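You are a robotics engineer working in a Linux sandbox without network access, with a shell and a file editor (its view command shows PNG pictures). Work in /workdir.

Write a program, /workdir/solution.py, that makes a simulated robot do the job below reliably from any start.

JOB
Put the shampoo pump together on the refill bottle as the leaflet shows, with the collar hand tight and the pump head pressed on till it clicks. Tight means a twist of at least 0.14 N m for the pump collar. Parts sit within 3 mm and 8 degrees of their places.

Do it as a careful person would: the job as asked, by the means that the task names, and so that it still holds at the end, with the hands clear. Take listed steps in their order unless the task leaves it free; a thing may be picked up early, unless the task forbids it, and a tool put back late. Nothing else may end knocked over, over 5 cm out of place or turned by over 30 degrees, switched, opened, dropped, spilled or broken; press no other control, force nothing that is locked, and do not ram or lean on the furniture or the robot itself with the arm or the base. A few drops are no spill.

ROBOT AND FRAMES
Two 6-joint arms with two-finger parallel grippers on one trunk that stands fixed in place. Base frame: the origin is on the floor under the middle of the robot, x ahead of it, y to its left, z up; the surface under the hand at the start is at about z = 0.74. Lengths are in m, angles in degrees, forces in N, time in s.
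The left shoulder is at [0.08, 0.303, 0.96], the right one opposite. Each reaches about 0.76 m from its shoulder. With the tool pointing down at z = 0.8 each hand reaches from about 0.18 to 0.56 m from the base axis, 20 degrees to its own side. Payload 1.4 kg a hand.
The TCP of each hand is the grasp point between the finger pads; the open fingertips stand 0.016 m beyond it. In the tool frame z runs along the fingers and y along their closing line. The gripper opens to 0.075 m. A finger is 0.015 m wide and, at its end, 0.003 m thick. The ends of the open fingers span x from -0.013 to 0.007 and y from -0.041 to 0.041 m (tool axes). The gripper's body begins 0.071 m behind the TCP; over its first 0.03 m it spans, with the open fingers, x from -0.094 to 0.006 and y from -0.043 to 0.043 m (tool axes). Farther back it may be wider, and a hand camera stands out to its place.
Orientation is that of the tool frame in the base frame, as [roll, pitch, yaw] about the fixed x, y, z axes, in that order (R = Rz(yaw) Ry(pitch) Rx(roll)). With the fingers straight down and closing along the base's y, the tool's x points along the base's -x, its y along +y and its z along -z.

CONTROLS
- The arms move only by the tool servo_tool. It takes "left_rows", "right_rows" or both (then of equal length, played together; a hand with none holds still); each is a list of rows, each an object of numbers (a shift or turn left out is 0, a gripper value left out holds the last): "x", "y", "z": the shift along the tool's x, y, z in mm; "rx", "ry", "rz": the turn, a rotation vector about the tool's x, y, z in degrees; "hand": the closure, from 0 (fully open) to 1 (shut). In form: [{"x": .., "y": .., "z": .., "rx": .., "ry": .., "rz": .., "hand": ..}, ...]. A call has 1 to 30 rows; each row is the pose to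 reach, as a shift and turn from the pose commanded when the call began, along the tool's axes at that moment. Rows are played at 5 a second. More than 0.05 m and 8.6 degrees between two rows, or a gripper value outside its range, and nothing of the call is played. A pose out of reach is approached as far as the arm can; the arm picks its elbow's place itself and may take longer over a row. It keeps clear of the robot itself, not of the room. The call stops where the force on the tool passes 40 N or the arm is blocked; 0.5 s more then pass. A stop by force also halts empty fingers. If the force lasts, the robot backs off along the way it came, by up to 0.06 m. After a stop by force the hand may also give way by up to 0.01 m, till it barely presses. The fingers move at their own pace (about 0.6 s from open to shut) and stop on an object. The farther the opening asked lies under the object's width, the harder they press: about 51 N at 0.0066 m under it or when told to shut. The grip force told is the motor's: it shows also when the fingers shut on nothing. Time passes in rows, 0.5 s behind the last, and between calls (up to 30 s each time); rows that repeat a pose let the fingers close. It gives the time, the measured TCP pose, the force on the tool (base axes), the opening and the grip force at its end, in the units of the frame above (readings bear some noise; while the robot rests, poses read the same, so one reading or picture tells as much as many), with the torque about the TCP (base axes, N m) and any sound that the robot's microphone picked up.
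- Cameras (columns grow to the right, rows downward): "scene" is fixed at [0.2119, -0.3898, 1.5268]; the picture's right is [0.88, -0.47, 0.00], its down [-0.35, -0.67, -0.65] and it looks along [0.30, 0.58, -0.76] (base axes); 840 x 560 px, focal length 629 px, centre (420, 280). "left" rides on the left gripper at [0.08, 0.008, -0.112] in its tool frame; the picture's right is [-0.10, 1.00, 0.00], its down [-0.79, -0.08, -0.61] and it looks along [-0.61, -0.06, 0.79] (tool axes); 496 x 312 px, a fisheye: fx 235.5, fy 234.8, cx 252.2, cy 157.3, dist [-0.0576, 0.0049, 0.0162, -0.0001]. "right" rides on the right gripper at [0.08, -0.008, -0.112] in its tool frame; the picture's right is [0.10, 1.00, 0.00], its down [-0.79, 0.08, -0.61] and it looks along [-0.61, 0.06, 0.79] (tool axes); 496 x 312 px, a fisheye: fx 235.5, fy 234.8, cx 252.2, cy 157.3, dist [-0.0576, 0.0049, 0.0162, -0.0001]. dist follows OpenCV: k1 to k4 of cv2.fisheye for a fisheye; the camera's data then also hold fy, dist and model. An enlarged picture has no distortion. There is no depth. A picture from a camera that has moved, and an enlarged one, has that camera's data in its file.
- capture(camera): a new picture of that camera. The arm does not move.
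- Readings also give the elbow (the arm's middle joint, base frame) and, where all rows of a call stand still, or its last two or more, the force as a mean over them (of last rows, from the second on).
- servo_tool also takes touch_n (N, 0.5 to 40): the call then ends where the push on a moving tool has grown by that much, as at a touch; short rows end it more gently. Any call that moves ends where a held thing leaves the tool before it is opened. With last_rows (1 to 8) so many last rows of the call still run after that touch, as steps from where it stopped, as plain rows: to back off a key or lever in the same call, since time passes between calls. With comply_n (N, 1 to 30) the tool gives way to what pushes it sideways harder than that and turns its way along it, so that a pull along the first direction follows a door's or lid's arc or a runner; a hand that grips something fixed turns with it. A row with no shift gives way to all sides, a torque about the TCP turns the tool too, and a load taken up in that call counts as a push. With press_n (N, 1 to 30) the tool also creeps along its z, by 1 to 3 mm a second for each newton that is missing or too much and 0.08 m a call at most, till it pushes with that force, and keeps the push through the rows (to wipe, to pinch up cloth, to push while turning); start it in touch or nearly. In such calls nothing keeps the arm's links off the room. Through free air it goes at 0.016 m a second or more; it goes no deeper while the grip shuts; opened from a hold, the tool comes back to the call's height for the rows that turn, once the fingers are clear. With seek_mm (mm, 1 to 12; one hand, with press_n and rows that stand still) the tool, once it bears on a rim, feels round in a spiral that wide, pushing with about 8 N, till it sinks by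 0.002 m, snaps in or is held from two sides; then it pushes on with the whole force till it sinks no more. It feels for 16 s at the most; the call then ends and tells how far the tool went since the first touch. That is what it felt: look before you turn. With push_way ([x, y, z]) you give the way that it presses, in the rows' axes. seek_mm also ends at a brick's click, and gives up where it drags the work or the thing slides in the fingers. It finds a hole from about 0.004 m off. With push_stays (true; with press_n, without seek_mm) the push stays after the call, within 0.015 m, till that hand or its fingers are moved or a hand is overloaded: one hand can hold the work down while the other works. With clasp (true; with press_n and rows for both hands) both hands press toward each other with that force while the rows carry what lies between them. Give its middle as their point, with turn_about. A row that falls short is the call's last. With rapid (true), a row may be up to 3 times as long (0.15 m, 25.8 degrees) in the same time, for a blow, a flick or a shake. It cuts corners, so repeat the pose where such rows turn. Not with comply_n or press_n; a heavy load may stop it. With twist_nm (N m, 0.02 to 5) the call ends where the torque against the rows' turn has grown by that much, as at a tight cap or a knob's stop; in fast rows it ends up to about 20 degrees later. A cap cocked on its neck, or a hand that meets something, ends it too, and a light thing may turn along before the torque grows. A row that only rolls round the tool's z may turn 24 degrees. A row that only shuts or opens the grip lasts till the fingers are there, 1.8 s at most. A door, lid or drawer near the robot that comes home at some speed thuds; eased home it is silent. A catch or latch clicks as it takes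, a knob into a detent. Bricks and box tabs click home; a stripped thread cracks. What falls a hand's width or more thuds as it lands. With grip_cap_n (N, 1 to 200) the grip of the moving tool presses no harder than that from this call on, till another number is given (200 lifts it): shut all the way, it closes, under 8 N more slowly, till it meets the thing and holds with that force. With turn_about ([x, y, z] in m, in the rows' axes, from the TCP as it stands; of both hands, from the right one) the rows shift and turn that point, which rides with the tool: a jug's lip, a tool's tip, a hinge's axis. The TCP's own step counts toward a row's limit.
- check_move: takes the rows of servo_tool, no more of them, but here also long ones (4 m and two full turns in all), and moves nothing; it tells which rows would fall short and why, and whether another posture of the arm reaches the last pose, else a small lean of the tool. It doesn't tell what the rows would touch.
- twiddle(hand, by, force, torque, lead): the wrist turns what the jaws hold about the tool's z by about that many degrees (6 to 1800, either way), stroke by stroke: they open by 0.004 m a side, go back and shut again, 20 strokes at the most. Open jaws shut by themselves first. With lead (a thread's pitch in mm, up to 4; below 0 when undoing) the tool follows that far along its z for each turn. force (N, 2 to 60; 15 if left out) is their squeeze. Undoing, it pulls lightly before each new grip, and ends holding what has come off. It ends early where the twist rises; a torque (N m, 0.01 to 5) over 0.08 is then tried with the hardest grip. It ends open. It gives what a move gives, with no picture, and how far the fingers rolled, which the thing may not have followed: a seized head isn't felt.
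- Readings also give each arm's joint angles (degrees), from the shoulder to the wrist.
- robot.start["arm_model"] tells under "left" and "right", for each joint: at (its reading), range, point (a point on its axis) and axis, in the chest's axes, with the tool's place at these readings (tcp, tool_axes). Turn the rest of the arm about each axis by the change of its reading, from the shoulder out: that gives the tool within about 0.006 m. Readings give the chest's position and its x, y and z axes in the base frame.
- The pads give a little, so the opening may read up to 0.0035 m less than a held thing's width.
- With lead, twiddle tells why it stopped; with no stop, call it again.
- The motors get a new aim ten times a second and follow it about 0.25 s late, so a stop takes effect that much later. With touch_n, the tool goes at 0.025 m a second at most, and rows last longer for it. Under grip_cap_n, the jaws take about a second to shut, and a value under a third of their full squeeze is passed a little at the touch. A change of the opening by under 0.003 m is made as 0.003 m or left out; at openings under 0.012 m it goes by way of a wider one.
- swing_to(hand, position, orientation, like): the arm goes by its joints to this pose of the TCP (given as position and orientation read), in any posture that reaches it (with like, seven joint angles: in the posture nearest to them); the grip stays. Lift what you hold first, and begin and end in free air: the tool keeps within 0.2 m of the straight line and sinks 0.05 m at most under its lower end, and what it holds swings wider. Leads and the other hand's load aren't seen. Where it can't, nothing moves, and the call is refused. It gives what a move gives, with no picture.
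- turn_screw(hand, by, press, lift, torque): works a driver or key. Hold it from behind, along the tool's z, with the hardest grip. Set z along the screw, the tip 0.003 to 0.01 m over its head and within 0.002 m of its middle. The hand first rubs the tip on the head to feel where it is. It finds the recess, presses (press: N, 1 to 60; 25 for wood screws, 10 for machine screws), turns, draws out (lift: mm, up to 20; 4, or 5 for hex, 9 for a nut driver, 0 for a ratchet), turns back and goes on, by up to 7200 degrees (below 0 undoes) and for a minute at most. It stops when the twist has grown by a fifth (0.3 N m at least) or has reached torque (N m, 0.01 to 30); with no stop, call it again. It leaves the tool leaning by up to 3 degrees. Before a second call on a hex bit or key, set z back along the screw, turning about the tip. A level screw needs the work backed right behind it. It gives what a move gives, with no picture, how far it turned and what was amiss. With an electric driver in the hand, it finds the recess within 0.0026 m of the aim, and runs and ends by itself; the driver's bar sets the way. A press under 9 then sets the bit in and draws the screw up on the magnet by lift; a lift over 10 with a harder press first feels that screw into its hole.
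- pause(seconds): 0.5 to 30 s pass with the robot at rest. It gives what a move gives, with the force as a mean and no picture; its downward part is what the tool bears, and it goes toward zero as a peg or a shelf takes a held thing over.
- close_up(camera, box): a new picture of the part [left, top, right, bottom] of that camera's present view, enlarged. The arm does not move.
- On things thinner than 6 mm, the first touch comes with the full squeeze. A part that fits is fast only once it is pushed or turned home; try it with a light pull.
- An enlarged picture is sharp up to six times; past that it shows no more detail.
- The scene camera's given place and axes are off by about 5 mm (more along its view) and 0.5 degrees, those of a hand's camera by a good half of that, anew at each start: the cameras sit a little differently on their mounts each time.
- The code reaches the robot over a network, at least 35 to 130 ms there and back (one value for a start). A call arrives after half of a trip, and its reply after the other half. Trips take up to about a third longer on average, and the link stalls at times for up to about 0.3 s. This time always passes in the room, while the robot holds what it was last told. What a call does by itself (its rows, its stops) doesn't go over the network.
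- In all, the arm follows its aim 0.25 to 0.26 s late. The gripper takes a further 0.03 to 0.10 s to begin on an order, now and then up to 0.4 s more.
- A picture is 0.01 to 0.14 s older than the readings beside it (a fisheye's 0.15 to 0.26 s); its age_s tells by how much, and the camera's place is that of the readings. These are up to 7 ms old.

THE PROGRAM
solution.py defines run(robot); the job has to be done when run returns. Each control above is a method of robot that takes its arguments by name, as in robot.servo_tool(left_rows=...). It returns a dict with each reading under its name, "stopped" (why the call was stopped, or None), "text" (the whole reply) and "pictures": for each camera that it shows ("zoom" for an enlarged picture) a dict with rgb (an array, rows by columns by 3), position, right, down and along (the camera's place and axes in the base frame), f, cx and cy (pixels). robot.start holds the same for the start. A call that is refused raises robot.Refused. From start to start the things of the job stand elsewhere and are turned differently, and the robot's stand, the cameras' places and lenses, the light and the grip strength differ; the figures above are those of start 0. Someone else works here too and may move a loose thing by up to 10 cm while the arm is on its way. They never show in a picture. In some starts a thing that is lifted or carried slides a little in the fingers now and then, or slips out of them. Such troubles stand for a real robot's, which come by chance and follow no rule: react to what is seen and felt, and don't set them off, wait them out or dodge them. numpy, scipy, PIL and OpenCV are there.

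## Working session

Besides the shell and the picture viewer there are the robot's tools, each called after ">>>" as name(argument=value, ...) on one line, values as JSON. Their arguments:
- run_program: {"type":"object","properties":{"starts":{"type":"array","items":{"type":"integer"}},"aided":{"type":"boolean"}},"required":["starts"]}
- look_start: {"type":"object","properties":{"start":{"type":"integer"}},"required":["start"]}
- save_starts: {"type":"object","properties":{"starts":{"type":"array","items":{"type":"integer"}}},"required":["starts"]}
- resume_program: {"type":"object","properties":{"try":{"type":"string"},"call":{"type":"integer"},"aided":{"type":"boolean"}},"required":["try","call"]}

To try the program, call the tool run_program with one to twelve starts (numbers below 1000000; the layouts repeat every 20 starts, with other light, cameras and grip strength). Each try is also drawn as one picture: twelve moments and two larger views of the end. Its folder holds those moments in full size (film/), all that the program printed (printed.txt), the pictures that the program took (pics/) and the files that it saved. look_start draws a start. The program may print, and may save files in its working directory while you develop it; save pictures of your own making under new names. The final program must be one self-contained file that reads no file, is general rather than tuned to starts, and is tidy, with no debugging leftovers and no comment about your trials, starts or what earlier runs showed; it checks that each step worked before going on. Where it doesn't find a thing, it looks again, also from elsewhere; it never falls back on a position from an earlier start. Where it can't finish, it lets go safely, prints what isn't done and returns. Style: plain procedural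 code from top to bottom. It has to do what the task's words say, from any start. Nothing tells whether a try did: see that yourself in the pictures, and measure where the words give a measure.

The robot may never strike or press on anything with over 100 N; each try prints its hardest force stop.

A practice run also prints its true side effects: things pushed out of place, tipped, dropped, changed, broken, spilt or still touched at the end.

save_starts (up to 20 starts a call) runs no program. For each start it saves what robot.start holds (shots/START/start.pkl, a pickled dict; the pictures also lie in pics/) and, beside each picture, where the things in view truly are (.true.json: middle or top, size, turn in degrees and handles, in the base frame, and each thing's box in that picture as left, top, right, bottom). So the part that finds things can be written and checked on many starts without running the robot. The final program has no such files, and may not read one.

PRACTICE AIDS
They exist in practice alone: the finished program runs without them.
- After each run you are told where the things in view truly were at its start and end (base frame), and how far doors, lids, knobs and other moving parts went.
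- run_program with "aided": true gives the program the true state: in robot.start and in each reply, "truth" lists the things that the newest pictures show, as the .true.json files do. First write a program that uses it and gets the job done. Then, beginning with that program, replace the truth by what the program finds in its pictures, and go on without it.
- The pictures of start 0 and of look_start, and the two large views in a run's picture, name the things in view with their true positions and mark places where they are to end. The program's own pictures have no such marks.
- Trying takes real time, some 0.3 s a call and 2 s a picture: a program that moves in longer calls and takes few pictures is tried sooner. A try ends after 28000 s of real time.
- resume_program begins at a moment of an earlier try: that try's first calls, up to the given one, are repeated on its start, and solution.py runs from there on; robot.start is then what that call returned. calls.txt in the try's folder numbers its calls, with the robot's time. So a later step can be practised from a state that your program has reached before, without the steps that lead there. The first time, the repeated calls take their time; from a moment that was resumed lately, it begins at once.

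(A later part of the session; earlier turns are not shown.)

```bash
cd /workdir && cat src/j_plan.py src/l_look.py
```

```text
# ---------------------------------------------------------------- keeping clear

LIMBS = [solid("white", blocks=[stud(radius, -30, length + 30, 0, 0)], spacing=100)
         for radius, length in ((48, UPPER_ARM), (45, FOREARM), (40, WRIST))]
GIVE = 3.0  # fingertips may come this much closer to the table and the boards than to anything else
BOUNDS = np.array([[140, -560, TABLE - GIVE], [760, 640, 1500]])


def joints(hand, q):
    """Where the shoulder, the elbow and the two wrist joints are."""
    return at(arms[hand]["base"], chain(hand, q + arms[hand]["offset"])[1][1:5])


def limbs(hand, q, margin):
    ends = joints(hand, q)
    return [(body, pose(tipping(UP, b - a), a), margin) for body, a, b in zip(LIMBS, ends, ends[1:])]


def arm_bodies(hand, q, margin=8.0):
    T = true_pose(hand, q)
    return gripper(hand, T, arms[hand]["opening"], margin) + [(CAMERA, T, margin)] + limbs(hand, q, margin)


def obstacles(hand, *skipped):
    """What a hand has to keep clear of, leaving out the named things."""
    things = [(BODIES[name], shift(z=-GIVE * (name in BOARDS)) @ T, 0)
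              for name, T in places.items() if name not in skipped]
    return things + list(fixed.values()) + arm_bodies(OTHER[hand], arms[OTHER[hand]]["q"])


def shell(*openings):
    """Points on a gripper whose jaws stand at these openings."""
    fingers = np.vstack([FINGER_SKIN + [0, opening / 2, 0] for opening in openings])
    return np.vstack([fingers, fingers * [1, -1, 1], PALM_SKIN])


def room(points, bodies, spare=0.0, most=8.0):
    """The least distance, up to most, from points to bodies, less what each point is to have to spare."""
    spare, columns = spare + np.zeros(len(points)), points.T.copy()
    low, high = (columns - spare).min(1), (columns + spare).max(1)
    for body, T, margin in bodies:
        middle, reach = at(T, body["middle"]), abs(T[:3, :3]) @ body["half"] + margin + max(most, 0)
        if (middle - reach < high).all() and (middle + reach > low).all():
            near = (abs(columns - middle[:, None]) - reach[:, None]).max(0) < spare
            if near.any():
                most = min(most, (distance(body, at(inv(T), points[near])) - spare[near]).min() - margin)
    return most


def clearance(hand, q, points, bodies, most=8.0):
    """The room round an arm at q that carries these points. Those far from the fingertips need more of it."""
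    T, ends = true_pose(hand, q), joints(hand, q)
    spare = 0.035 * np.hypot(points[:, 0], points[:, 2] - 12)
    points = at(T, points)
    columns = points.T.copy()
    most = min(most, *((columns - spare).min(1) - BOUNDS[0]), *(BOUNDS[1] - columns.max(1)))
    if abs(q[3]) > 70 or abs(q[4] - 90) > 45:
        most = room(at(T, CAMERA_BLOCKS[1]), limbs(hand, q, -15), 0, most)
    if most > 0:
        most = room(points, bodies, spare, most)
    return room(np.vstack([np.linspace(ends[1], ends[2], 7), ends[3]]), bodies, 52, most)


def laden(hand):
    """Points on a gripper and on what it holds."""
    loads = [at(H, BODIES[name]["skin"]) for name, H in arms[hand]["holds"].items()]
    return np.vstack([shell(arms[hand]["opening"]), *loads])


def route(hand, goal):
    """Joint angles to pass through on a clear way to the goal, or None."""
    start, points, bodies, rng = arms[hand]["q"], laden(hand), obstacles(hand), np.random.default_rng(0)
    ends = [(true_pose(hand, q)[:3, 3], clearance(hand, q, points, bodies, 20) - 1.5) for q in (start, goal)]

    def passable(q):
        p = true_pose(hand, q)[:3, 3]
        return clearance(hand, q, points, bodies, 20) > min(16, *(free + 0.1 * norm(p - end) for end, free in ends))

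    @functools.cache
    def clear(i, j):
        rows = sweep(hand, nodes[i], nodes[j], 0.6)
        return all(passable(rows[k]) for k in rng.permutation(len(rows)))

    nodes = [start, goal]
    if clear(0, 1):
        return [goal]
    extra = [joints_for(hand, shift(z=up) @ true_pose(hand, q)) for q in (start, goal) for up in (30, 70, 120)]
    extra += [start + (goal - start) * t - [0, back, 0, 0, 0, 0] for t in (0, 0.5, 1) for back in (8, 20)] + [REST]
    extra += [start + (goal - start) * rng.random() + rng.normal([0, -10, 0, 0, 0, 0], 20) for _ in range(40)]
    nodes += [q for q in extra if q is not None and (q > LOW + 2).all() and (q < HIGH - 2).all() and passable(q)]
    effort = norm((np.array(nodes)[:, None] - nodes) * [1, 1, 1, 0.6, 0.5, 0.4]) + 5
    ways = [list(itertools.pairwise((0, *via, 1))) for count in (1, 2, 3)
            for via in itertools.permutations(range(2, min(len(nodes), 60 if count < 3 else 18)), count)]
    for way in sorted(ways, key=lambda way: sum(effort[leg] for leg in way)):
        if all(clear(*leg) for leg in (way[0], way[-1], *way)):
            return [nodes[j] for _, j in way]
    return None


# ---------------------------------------------------------------- choosing grasps

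# For each thing: the grip force, and where it may be taken (height, width there, how far out on the fingers).
GRIPS = {"bottle": (30, [(113, 37, 8)]),
         "seal": (8, [(8.5, 37, 12)]),
         "barrel": (25, [(88, 24.5, 7), (96, 24.5, 7), (103, 24.5, 7), (109, 24.5, 8), (127, 26, 12)]),
         "ball": (8, [(6.5, 13, 11.5)]),
         "spring": (8, [(23, 17.8, 10)]),
         "piston": (12, [(41, 11.8, 11.5)]),
         "collar": (20, [(22, 45.8, 7)]),
         "head": (20, [(17.5, 28, 10)])}
# For each part: the part that it is lined up with, its height over the bottle's foot, and the most that it may be
# above that when it is let go.
SEATS = {"seal": ("bottle", 116, 4), "barrel": ("seal", 8, 40), "ball": ("barrel", 83, 59),
         "spring": ("barrel", 90, 40), "piston": ("barrel", 120, 8), "collar": ("barrel", 107, 10),
         "head": ("piston", 158, 3)}
AZIMUTHS = np.arange(0, 360, 15)
built = ["bottle"]  # the bottle and the parts that are on it


def stack(*skipped):
    return [(BODIES[name], places[name], 0) for name in built if name not in skipped]


def stack_top():
    return max(at(T, body["skin"])[:, 2].max() for body, T, _ in stack())


def grip_pose(height, lean, out):
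    """The jaws in a thing's frame, closing across its axis and leaning from it."""
    return shift(z=height) @ ry(180 + lean) @ shift(1, 0, -out)


def backed(T, away):
    """The jaws at T, drawn back as nearly upward as can be without a move along their closing line."""
    return shift(*away * unit(UP - T[:3, 1] * T[2, 1])) @ T


def hover(name):
    """How far back from its grasp the jaws wait, clear above a thing."""
    return 85.0 if name == "bottle" and "piston" in built else 50.0


def strain(q):
    """A penalty for joint angles close to their ends, or with the arm stretched out."""
    return ramp(np.minimum(q - LOW, HIGH - q), 14, 2).sum() + 2 * ramp(q[2], 55, 25)


def rating(hand, poses, points, bodies, least):
    """The room that a hand has through these poses, up to 8, less its strain; -99 where that is under least."""
    free, worst = 8, 0
    for T in (poses[-1], *poses[:-1]):
        q = joints_for(hand, T, 3)
        if q is None or (free := clearance(hand, q, points, bodies, free)) < least:
            return -99
        worst = max(worst, strain(q))
    return free - worst


def lowest(T, width):
    """How far above T the jaws have to stay to open without touching what is built."""
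    points, bodies = shell(width + 0.6, width + 7), stack()
    return next((up for up in np.arange(0, 70, 1.5) if room(at(shift(z=up) @ T, points), bodies) > 0), 99)


def grasps(name):
    """The grasps that a thing's own shape allows: the jaws in its frame at azimuth 0, the width, and the azimuths."""
    own = [(BODIES[part], inv(places[name]) @ places[part], 0) for part in (built if name in built else [name])]
    spots = [(SEATS["collar"][1] + 18, 45.8, 8)] if name == "bottle" and "collar" in built else GRIPS[name][1]
    for (height, width, out), lean in itertools.product(spots, range(-110, 111, 10)):
        G, points = grip_pose(height, lean, out), shell(width + 4)
        fits = [room(at(rz(a) @ G, points), own) > 1.6 for a in (AZIMUTHS if name in ("head", "bottle") else [0])]
        if any(fits):
            yield G, width, np.broadcast_to(fits, AZIMUTHS.shape)


def ways_to_take(hand, name, T, G, width, allowed):
    """For each azimuth, how well a hand can take a thing at T, and how wide it should open for it."""
    bodies, results = obstacles(hand, *(built if name in built else [name])), []
    for azimuth, allow in zip(AZIMUTHS, allowed):
        poses = [backed(T @ rz(azimuth) @ G, away) for away in (0, 12, 28, hover(name))]
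        best = (-99, 0)
        if allow and all(joints_for(hand, P, 3) is not None for P in poses[::3]):
            for play in (8, 5.5, 3.5):
                if best[0] < play - 1:
                    opening = min(width + 2 * play, OPEN)
                    value = rating(hand, poses, shell(opening, width), bodies, 1)
                    if value > best[0]:
                        own = room(np.vstack([at(P, shell(opening)) for P in poses[:3]]), [(BODIES[name], T, 0)])
                        best = max(best, (min(value, own) if own > 2 else -99, opening))
        results.append(best)
    return np.array(results).T


def ways_to_leave(hand, name, T, G, width):
    """For each azimuth, how well a hand can bring a thing down to T and leave it there."""
    if name in SEATS and name not in built:
        low, high = lowest(T @ G, width), stack_top() + 12 - T[2, 3]
        if low > SEATS[name][2]:
            return np.full(len(AZIMUTHS), -99.0)
    else:
        low, high = 0, hover(name)
    bodies, points = obstacles(hand, name, *built), shell(width + 12)
    heights = (low, (low + high) / 2, max(high, low + 30))
    return np.array([rating(hand, [shift(z=up) @ T @ rz(azimuth) @ G for up in heights], points, bodies, 4)
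                     for azimuth in AZIMUTHS]) - low / 10


def choose_grasp(name, goal, keyed):
    """The best way to take a thing to a goal, whose turn about its axis counts if keyed. None if there is none.

    Returns the hand, its pose in the thing's frame, the thing's width there, the opening, and the goal as turned.
    """
    T, options = places[name], []
    flips = [np.eye(4)] + [shift(z=2 * BODIES[name]["middle"][2]) @ rx(180)] * (name == "spring")
    for (G, width, allowed), hand, flip in itertools.product(grasps(name), SIDE, flips):
        if (T @ flip)[2, 2] * G[2, 2] > 0.1 or abs(G[2, 2]) < 0.7 * abs(T[2, 2]) - 0.45:
            continue
        here, openings = ways_to_take(hand, name, T @ flip, G, width, allowed)
        if here.max() < -50:
            continue
        there = ways_to_leave(hand, name, goal, G, width)
        score = here + (there if keyed else there.max()) - 3 * (1 + G[2, 2])
        k = score.argmax()
        options.append((score[k], hand, flip, rz(AZIMUTHS[k]) @ G, width, openings[k],
                        goal if keyed else goal @ rz(AZIMUTHS[there.argmax()] - AZIMUTHS[k]), here[k], there.max()))
    best = max(options, key=lambda option: option[0], default=[-99])
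    if best[0] < -50:
        return None
    log("grasp", name, best[1], best[0], best[7:], "lean", angle_between(best[3][:3, 2], -UP) * np.sign(best[3][2, 0]), "h", best[3][2, 3], best[4:6])  # DEBUG
    places[name] = T @ best[2]
    return best[1], *best[3:7]


# ---------------------------------------------------------------- going places and looking at things

def travel(robot, hand, goal):
    """Take an arm to these joint angles on a clear way."""
    way = None if goal is None else route(hand, goal)
    if way is None:
        raise RuntimeError(f"the {hand} arm has no clear way")
    path = [q for a, b in itertools.pairwise([arms[hand]["q"], *way]) for q in sweep(hand, a, b)]
    if follow(robot, {hand: path})["stopped"] or abs(arms[hand]["q"] - goal).max() > 4:
        log("  off", hand, arms[hand]["q"], goal, DEV["reply"]["text"])  # DEBUG
        raise RuntimeError(f"the {hand} arm did not get through")


def park(robot, hand):
    if abs(arms[hand]["q"] - REST).max() > 5:
        travel(robot, hand, REST)


def viewpoints(hand, target, away, elevations, bodies):
    """Clear postures in which a hand's camera faces a target: joint angles, and where the camera then is."""
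    points, found = laden(hand), []
    for azimuth, elevation in itertools.product(range(0, 360, 20), elevations):
        eye = target + at(rz(azimuth) @ ry(-elevation), [away, 0, 0])
        postures = [joints_for(hand, aimed(hand, eye, target, roll), 6) for roll in range(-135, 181, 45)]
        for q in sorted((q for q in postures if q is not None), key=lambda q: norm(q - REST)):
            if clearance(hand, q, points, bodies, 20) >= 20:
                found.append((q, eye))
                break
    return found


def exposure(points, eye, bodies):
    """The share of the points that an eye sees past the bodies."""
    seen = np.ones(len(points), bool)
    for body, T, margin in bodies:
        seen[seen] = ~hidden(points[seen], eye, body, T, min(margin, 2))
    return seen.mean()


def next_view(robot, hand, options, target, eyes):
    """Go to the viewpoint that adds most to those in eyes. Options hold joint angles, eye and exposure."""
    def worth(option):
        q, eye, seen = option
        fresh = min([angle_between(eye - target, other - target) for other in eyes] + [65]) / 65
        return seen * fresh - abs(q - arms[hand]["q"]).max() / 600

    for q, eye, _ in sorted(options, key=worth, reverse=True)[:5]:
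        if route(hand, q) is not None:
            travel(robot, hand, q)
            eyes.append(eye)
            return True
    return False


def look_at(robot, name, middle, radius, count=3):
    """Enlarged views from several sides of the place where a thing is sought."""
    hand = "left" if middle[1] > 0 else "right"
    park(robot, OTHER[hand])
    points, others = middle + disc(min(radius / 2, 25), 0), around(name, *built * (name in built))
    elevations = (25, 40) if name == "bottle" else (38, 55, 72)
    options = [(q, eye, exposure(points, eye, others))
               for q, eye in viewpoints(hand, middle, 165 + 0.7 * radius, elevations, obstacles(hand))]
    eyes = []
    views = [close_up(robot, hand, middle, radius) for _ in range(count) if next_view(robot, hand, options, middle, eyes)]
    return [view for view in views if view]


def middle_of(name, T=None):
    return at(places[name] if T is None else T, BODIES[name]["middle"])


def search(robot, name, middle, radius, least):
    views = look_at(robot, name, middle, radius)
    return find(views, name, middle[:2] + [[-radius], [radius]], least) if len(views) > 1 else None


def locate(robot, name):
    """Measure a thing from close by. Where it is not where it was, search farther and farther from there."""
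    near = BODIES[name]["radius"] + 25
    tiles = [np.array([x, y, TABLE + 20]) for x in (330, 540) for y in (-300, -110, 90, 290, 470)]
    last = middle_of(name) if name in places else np.array([480, 300 if name in PARTS[:4] else -100, TABLE + 20])
    for i, middle in enumerate([last, last, *sorted(tiles, key=lambda tile: norm(tile - last))]):
        if i or name not in places:
            T = search(robot, name, middle, 140, 0.1)
            if T is None:
                continue
            places[name] = T
        T = search(robot, name, middle_of(name), near, 0.35)
        if T is not None:
            places[name] = T
            report(name)  # DEBUG
            return
    raise RuntimeError(f"the {name} is nowhere to be seen")


def set_bottle(T):
    """Enter the bottle, with all that is on it, at T."""
    for name in built:
        places[name] = T @ shift(z=SEATS[name][1] if name in SEATS else 0)


def refit(robot, hand, name, doubt):
    """Correct a thing's place by one picture from a hand. Returns whether the picture bears the thing out."""
    body = BODIES[name]
    middle, radius = (at(places[name], 100 * UP), 45) if name == "bottle" else (middle_of(name), body["radius"] + 12)
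    view = close_up(robot, hand, middle, radius)
    if view is None:
        return False
    view["doubt"] = view["doubt"] / 5
    poses, support, _ = fit([view], {name: guess(name, places[name], doubt)}, around(name))
    log("refit", name, support[name], gap(places[name], poses[name]))  # DEBUG
    if (support[name] or 0) < 0.3:
        return False
    if name in built:
        set_bottle(shift(*middle_of(name, poses[name]) - middle_of(name)) @ places["bottle"])
    else:
        places[name] = poses[name]
    return True


def measure(robot, hand, name, stands, doubt=1.0):
    """Measure a held part against the part that it goes onto, from both hands; the other one takes so many stands."""
    base, watcher, T = SEATS[name][0], OTHER[hand], tool(hand) @ arms[hand]["holds"][name]
    mouth = at(places[base], UP * 2 * BODIES[base]["middle"][2])
    top = at(T, UP * 2 * BODIES[name]["middle"][2])
    middle, radius = (mouth + top) / 2 - 6 * UP, norm(top - mouth) / 2 + 22
    views = [close_up(robot, hand, middle, radius)]
    eyes = [(tool(hand) @ arms[hand]["mount"])[:3, 3]]
    if stands:
        lowered = joints_for(hand, shift(z=places["bottle"][2, 3] + SEATS[name][1] - T[2, 3]) @ tool(hand), -30)
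        bodies = obstacles(watcher) + [(BODIES[name], T, 0)] + (arm_bodies(hand, lowered) if lowered is not None else [])
        points = np.vstack([mouth + disc(14, 0, count=8), at(T, disc(9, 4, count=8)), middle_of(name, T)])
        options = [(q, eye, exposure(points, eye, arm_bodies(hand, arms[hand]["q"])))
                   for q, eye in viewpoints(watcher, middle, 190 + 0.5 * radius, (8, 20, 32), bodies)]
        views += [close_up(robot, watcher, middle, radius) for _ in range(stands)
                  if next_view(robot, watcher, options, middle, eyes)]
    else:
        views.append(close_up(robot, watcher, middle, radius))
    views = [dict(view, doubt=view["doubt"] * (0.2 if view["hand"] == hand else 2)) for view in views if view]
    slack = {"ball": (1.5, 0.3, 1, 0.01, 0.01, 0.01)}.get(name, (2.5, 0.5, 2.5, 1.5, 5, 3))
    guesses = {name: (LOOKS[name], T, tool(hand) @ shift(z=10), np.array(slack) * doubt),
               base: guess(base, places[base], np.array([2.5, 2, 0.3, 0.01]) * doubt)}
    poses, support, _ = fit(views, guesses, around(base), (5, 4, 3, 2, 1.4, 1, 1))
    log("measure", name, support, "held", gap(T, poses[name]), "base", gap(places[base], poses[base]))  # DEBUG
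    if (support[base] or 0) < 0.2:
        raise RuntimeError(f"the {base} is not where it was")
    arms[hand]["holds"][name] = inv(tool(hand)) @ poses[name]
    set_bottle(shift(*at(poses[base], at(inv(places[base]), mouth)) - mouth) @ places["bottle"])
```

```bash
cd /workdir && cat src/m_hands.py dev/hook.py dev/x_a.py dev/x_b.py dev/s5.py dev/lib.py dev/fake.py build.py
```

```text
# ---------------------------------------------------------------- taking and placing things

def slide(robot, hand, goal, pace=10.0, within=None):
    """Move the jaws straight to a pose, and trim them to within so many mm of it."""
    if not glide(robot, hand, goal, pace):
        raise RuntimeError(f"the {hand} hand was stopped short")
    if within:
        settle(robot, hand, goal, within)


def check_grip(hand, name):
    """Make sure by the jaws' opening that a thing is between them."""
    if not -4.5 < arms[hand]["opening"] - arms[hand]["width"] < 3:
        log("opening", arms[hand]["opening"], arms[hand]["width"])  # DEBUG
        raise RuntimeError(f"the {name} is not in the hand")


def pick(robot, name, hand, G, width, opening):
    """Take a thing with the jaws at G in its frame, looking at it on the way down."""
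    jaws(robot, hand, opening)
    travel(robot, hand, joints_for(hand, backed(places[name] @ G, hover(name))))
    turn_doubt = (0.01, 0.01) if name in ("bottle", "ball") else (2, 2)
    for away in (hover(name) / 2, 0):
        if not refit(robot, hand, name, (2, 0.7, *turn_doubt)):
            raise RuntimeError(f"the {name} is not where it was")
        slide(robot, hand, backed(places[name] @ G, away), 6, 0.7)
    log("at grasp", gap(tool(hand), places[name] @ G))  # DEBUG
    jaws(robot, hand, 0, GRIPS[name][0])
    log("gripped", arms[hand]["opening"], DEV["reply"][hand + "_finger_force"])  # DEBUG
    arms[hand]["width"] = width
    check_grip(hand, name)
    H = inv(tool(hand)) @ places[name]
    H = shift(y=-at(H, G[:3, 3] * UP)[1]) @ H
    frame = H @ inv(places[name])
    arms[hand]["holds"] = {part: frame @ places.pop(part) for part in (built if name in built else [name])}


def release(robot, hand, play=8.0):
    """Open the jaws by so much, and enter what they held where it then is."""
    places.update({name: tool(hand) @ H for name, H in arms[hand]["holds"].items()})
    arms[hand]["holds"] = {}
    jaws(robot, hand, arms[hand]["width"] + play)


def withdraw(robot, hand, away):
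    glide(robot, hand, backed(tool(hand), away))


def placing(hand, name, goal, keyed=False):
    """The pose of the jaws that puts a held thing at goal; unless keyed, turned about its axis as it is now."""
    H = arms[hand]["holds"][name]
    T = tool(hand) @ H
    return (goal if keyed else pose(tipping(T[:3, 2], goal[:3, 2]) @ T[:3, :3], goal[:3, 3])) @ inv(H)


def low_way(hand, goal):
    """Poses on the lowest clear way by which a hand can carry the bottle upright to goal, or None."""
    start, points = tool(hand), laden(hand)
    bodies = [(body, T, margin + 4) for body, T, margin in obstacles(hand)]
    step = gap(start, goal)
    aside = unit(np.cross(UP, step[:3]))
    for lift, bow in itertools.product((10, 24, 45, 70, 100), (0, 20, -20, 45, -45, 75, -75)):
        poses = [shift(*UP * lift + aside * bow * np.sin(np.pi * t)) @ nudged(start, step * t) for t in paced(24)]
        path = [joints_for(hand, T) for T in poses]
        if all(q is not None and clearance(hand, q, points, bodies) > 3 - 5 * (i < 3 or i > 20) for i, q in enumerate(path)):
            log("carry", lift, bow)  # DEBUG
            return [shift(z=lift) @ start, *poses]
    return None


def move_bottle(robot, goal, keyed):
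    """Carry the bottle upright and low to goal."""
    plan = choose_grasp("bottle", goal, keyed)
    if plan is None:
        raise RuntimeError("the bottle cannot be taken")
    hand, G, width, opening, goal = plan
    park(robot, OTHER[hand])
    pick(robot, "bottle", hand, G, width, opening)
    goal = placing(hand, "bottle", goal, True)
    way = low_way(hand, goal)
    if way is None:
        raise RuntimeError("there is no way to carry the bottle")
    slide(robot, hand, way[0], 6)
    log("lifted", gap(tool(hand), way[0]), DEV["reply"][hand + "_force"])  # DEBUG
    follow(robot, {hand: [joints_for(hand, T) for T in way[1:]]})
    check_grip(hand, "bottle")
    slide(robot, hand, shift(z=-2) @ goal, 4)
    release(robot, hand, 16)
    T = places["bottle"]
    set_bottle(shift(*T[:2, 3], TABLE) @ rz(heading(T[:3, 0])))
    withdraw(robot, hand, hover("bottle"))


def on_axis(hand, name, height):
    """The pose of the jaws that holds a part in line over the bottle, at a height above the bottle's foot."""
    return placing(hand, name, places["bottle"] @ shift(z=height), name == "head")


def line_up(robot, hand, name, height, stands):
    """Bring a held part in line over the bottle at this height, measuring till it is."""
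    for turn in range(4):
        measure(robot, hand, name, stands * (turn == 0), 1 if turn == 0 else 0.4)
        check_grip(hand, name)
        goal, foot = on_axis(hand, name, height), arms[hand]["holds"][name][:3, 3]
        miss, tilt = at(goal, foot) - at(tool(hand), foot), norm(gap(tool(hand), goal)[3:])
        log("  miss", miss, tilt)  # DEBUG
        if norm(miss[:2]) < 4 and tilt < 3:
            return
        slide(robot, hand, goal, 4, 0.7)
    raise RuntimeError(f"the {name} could not be lined up")


def lower(robot, hand, name, entry, end):
    """Lower a lined-up part to its entry height, trim it there, and go on to the end. Returns how far it fell short."""
    goal, foot = on_axis(hand, name, entry), arms[hand]["holds"][name][:3, 3]
    slide(robot, hand, goal, 5)
    settle(robot, hand, goal, 0.5, foot)
    log("  entry", at(goal, foot) - at(tool(hand), foot), DEV["reply"][hand + "_force"])  # DEBUG
    goal = on_axis(hand, name, end)
    slide(robot, hand, goal, 2.5)
    log("  end", at(goal, foot) - at(tool(hand), foot), DEV["reply"][hand + "_force"])  # DEBUG
    return at(tool(hand), foot)[2] - at(goal, foot)[2]


def fetch(robot, name):
    """Find a part, take it and bring it over the bottle. Returns the hand."""
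    locate(robot, name)
    seat = places["bottle"] @ shift(z=SEATS[name][1])
    for hand in SIDE:
        park(robot, hand) if hand != ("left" if middle_of(name)[1] > 0 else "right") else None
    plan = choose_grasp(name, seat, name == "head")
    if plan is None:
        raise RuntimeError(f"the {name} cannot be taken")
    hand, G, width, opening, seat = plan
    park(robot, OTHER[hand])
    pick(robot, name, hand, G, width, opening)
    glide(robot, hand, shift(z=50) @ tool(hand), 8)
    check_grip(hand, name)
    over = shift(z=stack_top() + 12 - seat[2, 3]) @ seat
    travel(robot, hand, joints_for(hand, placing(hand, name, over, True), 0))
    check_grip(hand, name)
    return hand
import pickle,time,os,traceback,sys,copy,re
np.set_printoptions(precision=2,suppress=True,linewidth=200,legacy='1.25')
DEV={'calls':0,'time':0,'truth':{},'first':{},'t0':time.time(),'gauge':np.eye(4),'n':0,'dyn':[]}
NAMES={'bottle':'refill bottle','seal':'neck seal','barrel':'pump barrel','ball':'valve ball','spring':'pump spring','piston':'piston','collar':'pump collar','head':'pump head','valve board':'valve board','plunger board':'plunger board'}
START=int(re.search(r'start(\d+)',os.getcwd()).group(1)) if 'start' in os.getcwd() else 0
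def fmt(a):
    if isinstance(a,float): return '%.2f'%a
    if isinstance(a,dict): return '{'+', '.join(f'{k}: {fmt(v)}' for k,v in a.items())+'}'
    if isinstance(a,(list,tuple)): return '['+', '.join(map(fmt,a))+']'
    if isinstance(a,np.ndarray) and a.shape==(4,4): return '<%s z%s y%.0f>'%(a[:3,3].round(1),a[:3,2].round(2),heading(a[:3,0]))
    return str(a)
def log(*a):
    with open('log.txt','a') as f: f.write('%d %.0fs '%(DEV['calls'],DEV['time'])+' '.join(map(fmt,a))+'\n')
def keep_truth(r):
    t=r.get('truth')
    if t:
        for x in (t['things'] if isinstance(t,dict) and 'things' in t else t):
            if isinstance(x,dict): DEV['truth'][x['name']]=dict(x,call=DEV['calls']);DEV['first'].setdefault(x['name'],x)
def report(*names):
    for n in names:
        t=DEV['truth'].get(NAMES[n])
        if t:
            c=np.array(t['centre'])*1e3
            log('   TRUTH',n,c,'tilt',t['tilt'],'yaw',t['yaw'],'z',np.array(t['foot_top_z'])*1e3-740,'age',DEV['calls']-t['call'],*(('err',at(inv(DEV['gauge']),middle_of(n))-c,'tilt',angle_between(places[n][:3,2],UP)) if n in places else ()),{k:v for k,v in t.items() if k not in ('name','centre','size','yaw','tilt','foot_top_z','box','call')} or '')
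class Spy:
    def __init__(s,robot): s.robot=robot;s.start=robot.start;s.Refused=robot.Refused;keep_truth(robot.start)
    def __getattr__(s,name):
        def call(**k):
            DEV['calls']+=1
            try: r=getattr(s.robot,name)(**k)
            except s.Refused as e:
                log('REFUSED',name,str(e)[:300]);raise
            DEV['time']=r.get('time',DEV['time']);keep_truth(r)
            if 'left_position' in r:
                DEV['reply']={k:v for k,v in r.items() if k not in('pictures','truth')}
                DEV['dyn'].append((DEV['calls'],name,{h:a.get('command') for h,a in arms.items()},DEV['reply']))
                other=[l for l in r['text'].split('\n') if l and not re.match(r'(left|right|time|chest)',l)]
                if other and name!='swing_to': log('   SAID',name,' | '.join(other)[:500])
            return r
        return call
def dump(name,obj):
    with open(name,'wb') as f: pickle.dump(obj,f)
def checkpoint(tag):
    dump('state_%s.pkl'%tag,dict(arms=arms,places=places,fixed=fixed,built=built,dev={k:DEV[k] for k in ('calls','time','truth','first','gauge')},extra=DEV.get('extra')))
    log('CHECKPOINT',tag)
def restore(path):
    d=pickle.load(open(path,'rb'));arms.update(d['arms']);places.update(d['places']);fixed.update(d['fixed']);built[:]=d['built'];DEV.update(d['dev']);DEV['extra']=d['extra']
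def cached(robot):
    P,A,Gg,L=pickle.load(open(f'/workdir/data/found{START}.pkl','rb'))
    wake(robot)
    for h in SIDE: arms[h].update({k:A[h][k] for k in ('base','offset','mount','table')})
    places.update(P);fixed['leaflet']=(solid('white',blocks=L[0]['pieces'],spacing=50),*L[1:]);DEV['gauge']=Gg
    follow(robot,{h:sweep(h,arms[h]['q'],REST) for h in SIDE})
def pack(v): return {**{k:x for k,x in v.items() if k!='hands'},'rgb':cv2.imencode('.jpg',v['rgb'],[1,97])[1]}
def bodyname(b): return next((n for n in LOOKS if LOOKS[n] is b or BODIES[n] is b),'post' if b is POST else None)
_fit,_find=fit,find
def overlay(v,cam,things,others):
    v=dict(v,T=cam);im=v['rgb'].copy()
    for body,T in things:
        p,t,a,free=visible_edges(v,body,T,[*v['hands'],*others,*[(b,U,0) for b,U in things if U is not T]])
        for u,f in zip(project(v,p),free): cv2.circle(im,tuple(u.round().astype(int).tolist()),1,(0,255,0) if f else (255,255,0),-1)
    return im
def keep(kind,views,names,things,cams,others,**more):
    DEV['n']+=1;os.makedirs('ov',exist_ok=True);tag='ov/%04d_%s_%s'%(DEV['calls'],kind,'_'.join(map(str,names)))
    if len(views)>5 or not views: return
    cv2.imwrite(tag+'.jpg',np.hstack([overlay(v,cams.get(v['stand'],v['T']),things,others) for v in views])[...,::-1],[1,88])
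    dump(tag+'.pkl',dict(views=[pack(v) for v in views],arms=arms,places=places,built=built,truth=DEV['truth'],gauge=DEV['gauge'],others=[(bodyname(b),T,m) for b,T,m in others],**more))
def fit(views,guesses,others=(),*a,**k):
    r=_fit(views,guesses,others,*a,**k)
    if not DEV.get('finding') and -1 not in guesses:
        keep('fit',views,list(guesses),[(guesses[n][0],r[0][n]) for n in guesses],r[2],others,guesses={n:(bodyname(g[0]),*g[1:]) for n,g in guesses.items()},result=r)
    return r
def find(views,name,*a,**k):
    DEV['finding']=True
    try: T=_find(views,name,*a,**k)
    finally: DEV['finding']=False
    keep('find',views,[name],[(LOOKS[name],T)] if T is not None else [],{},around(name),args=a,result=T)
    return T
def hooked(f):
    def g(robot):
        try: f(Spy(robot))
        except Exception:
            log(traceback.format_exc());print(traceback.format_exc()[-200:])
        log('real',time.time()-DEV['t0'],'cpu',time.process_time());dump('dyn.pkl',DEV['dyn'])
    return g
def snap(robot,*names):
    for h in SIDE: close_up(robot,h,at(places['bottle'],[0,0,130]),50)
    report(*names)
def run(robot):
    cached(robot)
    locate(robot,'bottle')
    places['bottle']=pose(rz(DEV['truth']['refill bottle']['yaw']),places['bottle'][:3,3])
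    move_bottle(robot,pose(places['bottle'],(370,0,TABLE)),False)
    snap(robot,'bottle');checkpoint('bottle')
    for name,stations in (('seal',[(124,114)]),('barrel',[(None,66),(60,None)]),('ball',[(142,None)]),('spring',[(141,None)]),('piston',[(141,None)]),('collar',[(None,None)])):
        hand=fetch(robot,name)
        top=stack_top()-places['bottle'][2,3]
        for i,(entry,end) in enumerate(stations):
            line_up(robot,hand,name,top+12 if i==0 else 66,2 if i==0 else 0)
            if end is None: end=SEATS[name][1]+lowest(on_axis(hand,name,SEATS[name][1]),arms[hand]['width'])
            log('lower',entry,end)
            lower(robot,hand,name,entry or top+2,end)
        snap(robot,name)
        release(robot,hand,7);withdraw(robot,hand,55)
        built.append(name);set_bottle(places['bottle'])
        snap(robot,*built);checkpoint(name)
def settle(*a,**k): pass
def friction(robot):
    rng=np.random.default_rng(START)
    home={h:joints_for(h,shift(rng.uniform(360,420),s*160,940)@rz(-s*rng.uniform(0,20))@ry(180)) for h,s in SIDE.items()}
    follow(robot,{h:sweep(h,arms[h]['q'],home[h]) for h in SIDE})
    out=[]
    for i in range(70):
        paths={};rec={}
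        kind='approach' if i%2 else 'dither';n=int(rng.choice([1,2,4])) if kind=='approach' else int(rng.choice([4,6,8]))
        for h in SIDE:
            q=arms[h]['q'];t=q+rng.uniform(-.45,.45,6)+np.clip(home[h]-q,-.1,.1);s=rng.choice([-1,1],6)
            if kind=='approach':
                d=rng.choice([.5,1,1.6])
                paths[h]=[t-s*(d+PLAY)]*2+[t+s*(PLAY-d*(1-(k+1)/n)) for k in range(n)]+[t+s*PLAY]
                rec[h]=dict(d=d)
            else:
                A=rng.choice([1,1.4,1.8,2.3,3]);fade=rng.choice([0,.5,.8])
                paths[h]=[t+s*PLAY*A*(-1)**k*(1-fade*k/(n-1)) for k in range(n)]+[t]
                rec[h]=dict(A=A,fade=fade)
            rec[h].update(kind=kind,n=n,s=s,t=t,q0=q,c0=arms[h]['command'],path=paths[h],h=h,start=START)
        command(robot,paths)
        for h in SIDE: out.append(dict(rec[h],q=arms[h]['q']))
    dump('fric.pkl',out)
def tell(robot,hand,*a):
    r=DEV['reply'];close_up(robot,hand,at(places['bottle'],[0,0,130]),60);t=DEV['truth'];c,b=t['pump collar'],t['refill bottle']
    log(*a,'F',r[hand+'_force'],'M',r[hand+'_wrist_torque'],'lag',arms[hand]['command']-arms[hand]['q'],'tcp',tool(hand),'w',arms[hand]['opening'],'collar',c['centre'][:2],c['yaw'],c['tilt'],c['foot_top_z'][0]*1e3-740,'bottle',b['centre'][:2],b['yaw'],b['tilt'])
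def thread(robot,mode):
    SEATS['collar']=('bottle',107,12)
    locate(robot,'bottle');move_bottle(robot,pose(places['bottle'],(370,0,TABLE)),True)
    hand=fetch(robot,'collar');line_up(robot,hand,'collar',134,2);lower(robot,hand,'collar',124,110)
    tell(robot,hand,'placed');release(robot,hand,12);withdraw(robot,hand,45);park(robot,OTHER[hand])
    z=DEV['truth']['pump collar']['foot_top_z'][0]*1e3-740;z=z if z>80 else 117
    P=lambda a,up=0: pose(rz(a),places['bottle'][:3,3])@shift(z=z+up)@grip_pose(20,0,5)
    bodies=obstacles(hand,'bottle','collar');ok=[rating(hand,[P(a),P(a,-10)],shell(58),bodies,5)>-50 for a in range(0,720,10)]
    runs=[(len(g),g[-1][0]*10) for v,g in((v,list(g)) for v,g in itertools.groupby(enumerate(ok),lambda x:x[1])) if v]
    n,a0=max(runs);span=min(10*(n-1),180);log('stroke',hand,n,a0)
    if mode[0]=='twiddle': a0-=span//2
    jaws(robot,hand,58);travel(robot,hand,joints_for(hand,P(a0,50)));glide(robot,hand,P(a0),6)
    if mode[0]=='twiddle':
        for i in range(4):
            note(robot.twiddle(hand=hand,by=360,force=20,torque=.2,lead=3));tell(robot,hand,'twiddled')
        return
    up=0
    for stroke in range(7):
        jaws(robot,hand,0,30);tell(robot,hand,'gripped')
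        for a in range(0,span,60):
            path=[joints_for(hand,P(a0-b,up-(b-a)/120),-1) for b in np.arange(a+6,min(a+60,span)+1,6)]
            r=follow(robot,{hand:path},**mode[1]);tell(robot,hand,'turned',a)
            if not r['stopped']: ease(robot,hand)
            up=min(0,at(inv(P(0)),tool(hand)[:3,3])[2]*-1)
            if r['stopped']: break
        jaws(robot,hand,58);tell(robot,hand,'opened')
        up=max(-20,DEV['truth']['pump collar']['foot_top_z'][0]*1e3-740-z)
        now=heading(tool(hand)[:3,0])+180;back=(a0-now)%360
        follow(robot,{hand:[joints_for(hand,P(a0-back*(1-t),up),-1) for t in np.linspace(0,1,int(back/7)+2)[1:]]})
def run(robot):
    cached(robot)
    modes={9:('twiddle',),0:('own',dict(press_n=10)),1:('own',dict(press_n=18)),16:('own',dict(press_n=15,twist_nm=.2)),10:('own',dict(press_n=25,twist_nm=.25))}
    thread(robot,modes[START]) if START in modes else friction(robot)
from lib import *
def prepare(k):
    d=load(k);V=d['views']
    for h in SIDE:
        arms[h]['table']=np.median([tones(v['rgb'][::8,::8]) for v in V if v['hand']==h],(0,1,2))
    for v in V: v['table']=table_tones(v['rgb'],arms[v['hand']]['table'])
    return d,V
if __name__=='__main__':
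  for k in [int(a) for a in sys.argv[1:] if a!='-v']:
    d,V=prepare(k);t0=time.time()
    fixed['leaflet']=find_leaflet(d['spots']);find_boards(V)
    for n in ['bottle','collar','piston','seal','barrel','head','spring','ball']:
        T=find(V,n)
        if T is not None: places[n]=T
    G=level();fixed['leaflet']=find_leaflet(at(G,d['spots']))
    A=np.array([np.array(d['truth'][NAMES[n]]['centre'])*1e3 for n in places]);B=np.array([at(places[n],BODIES[n]['middle']) for n in places])
    ok=norm(A-B)<25;a=A[ok]-A[ok].mean(0);b=B[ok]-B[ok].mean(0);yaw=np.degrees(np.arctan2((a[:,0]*b[:,1]-a[:,1]*b[:,0]).sum(),(a[:,:2]*b[:,:2]).sum()))
    Gg=shift(*B[ok].mean(0)[:2])@rz(yaw)@shift(*-A[ok].mean(0)[:2]);E=at(inv(Gg),B)-A
    print(k,gap(shift(510,50,740),G@shift(510,50,740))[2:5],' | '.join('%s %d,%d,%d %d'%(n[:3],*e.round(),round(angle_between(places[n][:3,2],UP)-d['truth'][NAMES[n]]['tilt']))+(' y%d'%wrap(heading(places[n][:3,0])-yaw-d['truth'][NAMES[n]]['yaw']) if n in ('head',*BOARDS) else '') for n,e in zip(places,E)),set(NAMES)-set(places) or '','t %.1f'%(time.time()-t0),flush=True)
    pickle.dump((dict(places),dict(arms),Gg,fixed['leaflet']),open(f'../data/found{k}.pkl','wb'))
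import glob,pickle,sys,os,time
for f in sorted(glob.glob('/workdir/src/*.py')): exec(compile(open(f).read(),f,'exec'))
np.set_printoptions(precision=2,suppress=True,linewidth=200)
VERB='-v' in sys.argv
def fmt(a):
    if isinstance(a,np.ndarray) and a.shape==(4,4): return '<%s z%s>'%(a[:3,3].round(1),a[:3,2].round(2))
    if isinstance(a,(tuple,list)): return '['+' '.join(map(fmt,a))+']'
    if isinstance(a,dict): return '{'+', '.join(f'{k}: {fmt(v)}' for k,v in a.items())+'}'
    return '%.2f'%a if isinstance(a,float) else str(a)
def log(*a):
    if VERB: print(*map(fmt,a))
def sheet(ims,name='/workdir/pics/v.png',cols=4,size=400):
    ims=[cv2.resize(i,(size,size),interpolation=cv2.INTER_AREA) for i in ims]
    while len(ims)%cols: ims.append(np.zeros_like(ims[0]))
    cv2.imwrite(name,np.vstack([np.hstack(ims[i:i+cols]) for i in range(0,len(ims),cols)])[...,::-1])
def dump(*a): pass
def overlay(view,things,cam=None,others=()):
    v=dict(view,T=view['T'] if cam is None else cam);im=cv2.resize(view['rgb'],None,fx=2,fy=2,interpolation=cv2.INTER_CUBIC)
    for body,T in things:
        p,t,a,free=visible_edges(v,body,T,[*view['hands'],*others,*[(b,U,0) for b,U in things if U is not T]])
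        for u,f in zip(project(v,p),free): cv2.circle(im,tuple((u*2+.5).round().astype(int).tolist()),1,(0,255,0) if f else (255,255,0),-1)
    return im
NAMES={'bottle':'refill bottle','seal':'neck seal','barrel':'pump barrel','ball':'valve ball','spring':'pump spring','piston':'piston','collar':'pump collar','head':'pump head','valve board':'valve board','plunger board':'plunger board'}
def load(k):
    d=pickle.load(open(f'/workdir/data/survey{k}.pkl','rb'))
    arms.clear();arms.update(d['arms']);places.clear();fixed.clear()
    for v in d['views']: v['rgb']=cv2.imdecode(v['rgb'],1);locate_view(v)
    return d
"""Dry run of solution.py on a kinematic robot with perfect perception: python3 fake.py START"""
import os,sys,pickle,numpy as np
k=sys.argv[1];os.makedirs(f'/tmp/fake_start{k}',exist_ok=True);os.chdir(f'/tmp/fake_start{k}');open('log.txt','w')
exec(compile(open('/workdir/solution.py').read(),'/workdir/solution.py','exec'))
class Fake:
    class Refused(Exception): pass
    def __init__(s):
        s.start=pickle.load(open(f'/workdir/shots/{k}/start.pkl','rb'));s.T={h:read_pose(s.start,h) for h in SIDE};s.w={h:75 for h in SIDE};s.t=0
        s.truth=list(pickle.load(open(f'/workdir/data/survey{k}.pkl','rb'))['truth'].values())
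    def reply(s):
        r={'stopped':None,'text':'','time':s.t,'truth':s.truth}
        for h,T in s.T.items():
            r.update({h+'_position':T[:3,3]/1e3,h+'_orientation':Rotation.from_matrix(T[:3,:3]).as_euler('xyz',degrees=True),h+'_grip_width':s.w[h]/1e3,h+'_force':[0,0,0],h+'_mean force':[0,0,0],h+'_finger_force':0,h+'_wrist_torque':[0,0,0]})
        return r
    def servo_tool(s,**k):
        for h in SIDE:
            T0=last=s.T[h];rows=k.get(h+'_rows',[]);assert len(rows)<=30
            for r in rows:
                T=T0@pose(rot([r.get(a,0) for a in('rx','ry','rz')]),[r.get(a,0) for a in 'xyz']);g=gap(last,T);assert norm(g[:3])<50 and norm(g[3:])<8.6,g;last=T
                if 'hand' in r: s.w[h]=75*(1-r['hand']) if r['hand']<1 or 'grip_cap_n' not in k else s.width
            s.T[h]=last
        s.t+=.7+.2*max(len(k.get(h+'_rows',[])) for h in SIDE);return s.reply()
    def swing_to(s,**k): return s.reply()
    def twiddle(s,**k): return s.reply()
    def pause(s,**k): return s.reply()
    def close_up(s,**k): s.t+=.1;DEV['pics']=DEV.get('pics',0)+1;return {'pictures':{'zoom':{'rgb':np.full((496,496,3),100,np.uint8),'f':900,'cx':248,'cy':248}}}
R=Fake();PLAY*=0;DROOP*=0
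def find(views,name,*a,**kw):
    if name=='ball': return DEV['gauge']@shift(*np.array(DEV['truth']['valve ball']['centre'])*1e3-[0,0,6.5])
    T=places[name]
    return T@shift(z=2*BODIES[name]['middle'][2])@rx(180) if name in('seal','collar') and T[2,2]<0 else T
def fit(views,g,*a,**kw): return {n:x[1] for n,x in g.items()},{n:1. for n in g},{}
_pick=pick
def pick(robot,name,hand,G,width,*a,**kw): R.width=width;return _pick(robot,name,hand,G,width,*a,**kw)
run(R);print(k,'sim',R.t,'calls',DEV['calls'],'pics',DEV.get('pics'),'cpu',time.process_time())
"""build.py final | build.py [dev/experiment.py]  -> solution.py"""
import glob,sys,re
src=''.join(open(f).read() for f in sorted(glob.glob('/workdir/src/*.py')))
if sys.argv[1:]==['final']:
    src=''.join(l for l in src.splitlines(True) if not l.rstrip().endswith('# DEBUG'))
else:
    src+='\n\n'+open('/workdir/dev/hook.py').read()
    if sys.argv[1:]: src+='\n\n'+open(sys.argv[1]).read()
    src+='\nrun=hooked(run)\n'
compile(src,'solution.py','exec')
open('/workdir/solution.py','w').write(src)
print(len(src.splitlines()),'lines')
```

View /workdir/start0/pics/000_scene.png

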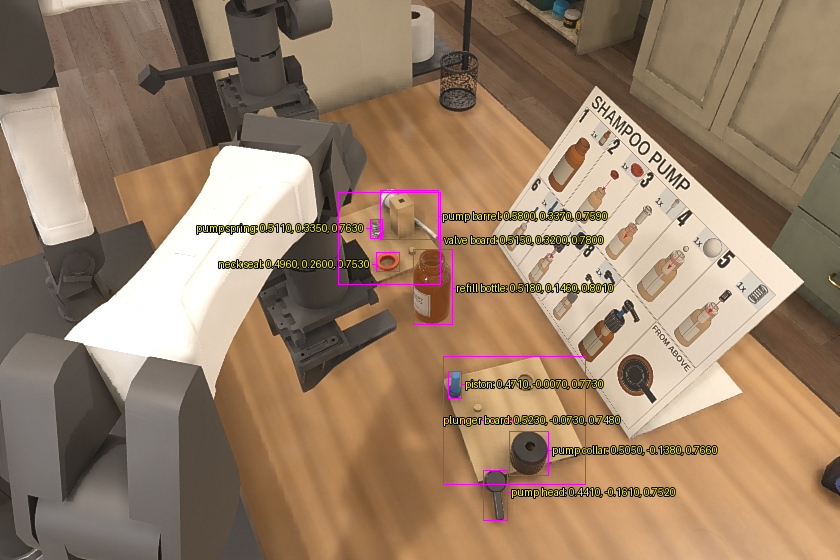

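```bash
cd /workdir && ls runs | tail -30; for k in 0 9 16 1 10; do echo == $k; ls runs/012_start$k/ov/*.jpg | xargs -n1 basename | tr '\n' ' '; echo; done; cut -c1-260 runs/012_start9/log.txt | head -60
```

```text
009_start8
009_start9
010_start10
010_start11
010_start12
010_start13
010_start14
010_start15
010_start16
010_start17
010_start18
010_start19
011_start0
011_start1
011_start10
011_start16
011_start5
011_start9
012_start0
012_start1
012_start10
012_start12
012_start16
012_start2
012_start3
012_start4
012_start6
012_start7
012_start8
012_start9
== 0
0009_find_bottle.jpg 0012_fit_bottle.jpg 
== 9
0009_find_bottle.jpg 0012_fit_bottle.jpg 0014_fit_bottle.jpg 0027_find_collar.jpg 0034_find_collar.jpg 0040_find_collar.jpg 0043_fit_collar.jpg 0045_fit_collar.jpg 0050_fit_collar_bottle.jpg 
== 16
0009_find_bottle.jpg 0016_find_bottle.jpg 0022_find_bottle.jpg 0025_fit_bottle.jpg 0027_fit_bottle.jpg 0041_find_collar.jpg 0047_find_collar.jpg 0053_find_collar.jpg 0059_find_collar.jpg 0065_find_collar.jpg 0071_find_collar.jpg 0077_find_collar.jpg 0083_find_collar.jpg 0089_find_collar.jpg 0095_find_collar.jpg 0101_find_collar.jpg 0108_find_collar.jpg 0114_find_collar.jpg 0120_find_collar.jpg 
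== 1
0009_find_bottle.jpg 0012_fit_bottle.jpg 0014_fit_bottle.jpg 0027_find_collar.jpg 0030_fit_collar.jpg 0032_fit_collar.jpg 0037_fit_collar_bottle.jpg 
== 10
0009_find_bottle.jpg 0012_fit_bottle.jpg 0014_fit_bottle.jpg 0028_find_collar.jpg 0034_find_collar.jpg 0040_find_collar.jpg 0044_fit_collar.jpg 0046_fit_collar.jpg 0055_fit_collar_bottle.jpg 0058_fit_collar_bottle.jpg 
9 14s   candidate bottle <[511.1 -43.7 737. ] z[0. 0. 1.] y145> 0.16 <[512.1 -44.3 741.4] z[ 0.01 -0.    1.  ] y145> 0.44
9 14s    TRUTH bottle [527. -42. 801.] tilt 0 yaw -100.00 z [  0. 122.] age 0 err [-0.14  1.15  1.37] tilt 0.31 
9 14s grasp bottle right 14.86 [7.04, 8.00] lean 20.00 h 120.86 [37, 53.00]
12 23s refit bottle 0.47 [-1.06 -0.76 -0.23 -0.    0.    0.  ]
14 25s refit bottle 0.48 [-0.07  0.3  -0.18 -0.    0.    0.  ]
15 27s at grasp [-0.16 -0.96 -2.2  -0.12  0.28 -0.21]
16 29s gripped 37.50 30.20
16 29s carry 10 0
17 30s lifted [ 4.83  2.99  5.11  0.67 -1.44  0.03] [-3.00, -2.90, -3.60]
27 51s   candidate collar <[ 551.9 -268.3  746.3] z[ 0.03 -0.41  0.91] y-179> 0.30 <[ 551.6 -272.   748.3] z[ 0.15 -0.25  0.96] y-177> 0.33
27 51s   candidate collar <[ 554.7 -290.   745.2] z[-0.13  0.34  0.93] y-172> 0.28 <[ 552.3 -287.3  743.2] z[0.08 0.29 0.96] y-175> 0.13
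27 51s   candidate collar <[ 565.7 -261.4  759.6] z[-0.57 -0.81  0.11] y153> 0.33 <[ 566.4 -263.9  763.5] z[-0.65 -0.76  0.01] y140> 0.22
27 51s   candidate collar <[ 544.9 -260.5  762.3] z[ 0.4  -0.91 -0.05] y-162> 0.32 <[ 545.1 -260.5  765.9] z[ 0.34 -0.92 -0.17] y-178> 0.16
27 51s   candidate collar <[ 549.  -268.4  777.8] z[ 0.29 -0.29 -0.91] y76> 0.28 <[ 549.2 -274.5  780.3] z[ 0.19  0.03 -0.98] y80> 0.14
27 51s   candidate collar <[ 561.4 -284.5  786.4] z[-0.4   0.05 -0.91] y-92> 0.26 <[ 561.6 -286.8  786.4] z[-0.42  0.1  -0.9 ] y-93> 0.13
34 67s   candidate collar <[ 552.9 -270.5  744.5] z[ 0.18 -0.28  0.94] y-115> 0.33 <[ 553.4 -271.6  748. ] z[ 0.14 -0.25  0.96] y-115> 0.61
34 67s   candidate collar <[ 574.5 -277.9  759.6] z[-0.99  0.04  0.11] y-83> 0.37 <[ 573.2 -275.9  758.2] z[-0.98  0.03  0.18] y-77> 0.35
34 67s   candidate collar <[ 538.1 -275.6  759.7] z[ 0.99 -0.04  0.13] y-93> 0.35 <[ 539.1 -274.7  756.9] z[ 0.98 -0.1   0.18] y-96> 0.30
34 67s   candidate collar <[ 558.4 -278.8  778.9] z[-0.17  0.22 -0.96] y134> 0.34 <[ 558.1 -280.4  781.1] z[-0.15  0.24 -0.96] y134> 0.61
40 79s   candidate collar <[ 556.9 -272.4  746.2] z[ 0.1  -0.39  0.91] y-39> 0.31 <[ 553.8 -272.5  747.5] z[ 0.15 -0.25  0.96] y-40> 0.42
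40 79s   candidate collar <[ 574.4 -278.3  759.7] z[-0.99  0.04  0.11] y-85> 0.33 <[ 572.7 -276.7  758.7] z[-0.99 -0.01  0.15] y-79> 0.26
40 79s   candidate collar <[ 563.  -261.2  760.7] z[-0.33 -0.94 -0.03] y157> 0.32 <[ 562.5 -261.7  764.2] z[-0.35 -0.93 -0.09] y151> 0.22
40 79s   candidate collar <[ 560.1 -284.3  777.6] z[-0.11  0.36 -0.93] y-37> 0.31 <[ 558.  -282.5  778. ] z[-0.06  0.33 -0.94] y-38> 0.36
40 79s    TRUTH collar [ 571. -272.  764.] tilt 17 yaw 81.00 z [-3. 50.] age 0 err [ 1.85 -1.01  0.45] tilt 16.77 
40 79s grasp collar right 15.50 [7.69, 8.00] lean -20.00 h 28.24 [45.80, 61.80]
43 84s refit collar 0.46 [-0.24  0.93 -0.07  0.61  0.12 -0.06]
45 86s refit collar 0.36 [-0.22  3.33 -0.1   0.29  0.07 -0.03]
46 88s at grasp [-1.7  -0.02 -1.76  0.01  0.12  0.23]
47 90s gripped 44.30 18.60
50 96s measure collar {collar: 0.65, bottle: 0.19} held [ 0.46 -1.15 -0.06  0.38  1.65  0.78] base [ 1.26  1.5   1.66 -0.04  0.03 -0.  ]
50 96s Traceback (most recent call last):
  File "solution.py", line 1673, in g
    try: f(Spy(robot))
         ~^^^^^^^^^^^^
  File "solution.py", line 1738, in run
    thread(robot,modes[START]) if START in modes else friction(robot)
    ~~~~~~^^^^^^^^^^^^^^^^^^^^
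  File "solution.py", line 1709, in thread
    hand=fetch(robot,'collar');line_up(robot,hand,'collar',134,2);lower(robot,hand,'collar',124,110)
                               ~~~~~~~^^^^^^^^^^^^^^^^^^^^^^^^^^^
  File "solution.py", line 1550, in line_up
    measure(robot, hand, name, stands * (turn == 0), 1 if turn == 0 else 0.4)
    ~~~~~~~^^^^^^^^^^^^^^^^^^^^^^^^^^^^^^^^^^^^^^^^^^^^^^^^^^^^^^^^^^^^^^^^^^
  File "solution.py", line 1444, in measure
    raise RuntimeError(f"the {base} is not where it was")
RuntimeError: the bottle is not where it was

50 96s real 390.49 cpu 10.64
```

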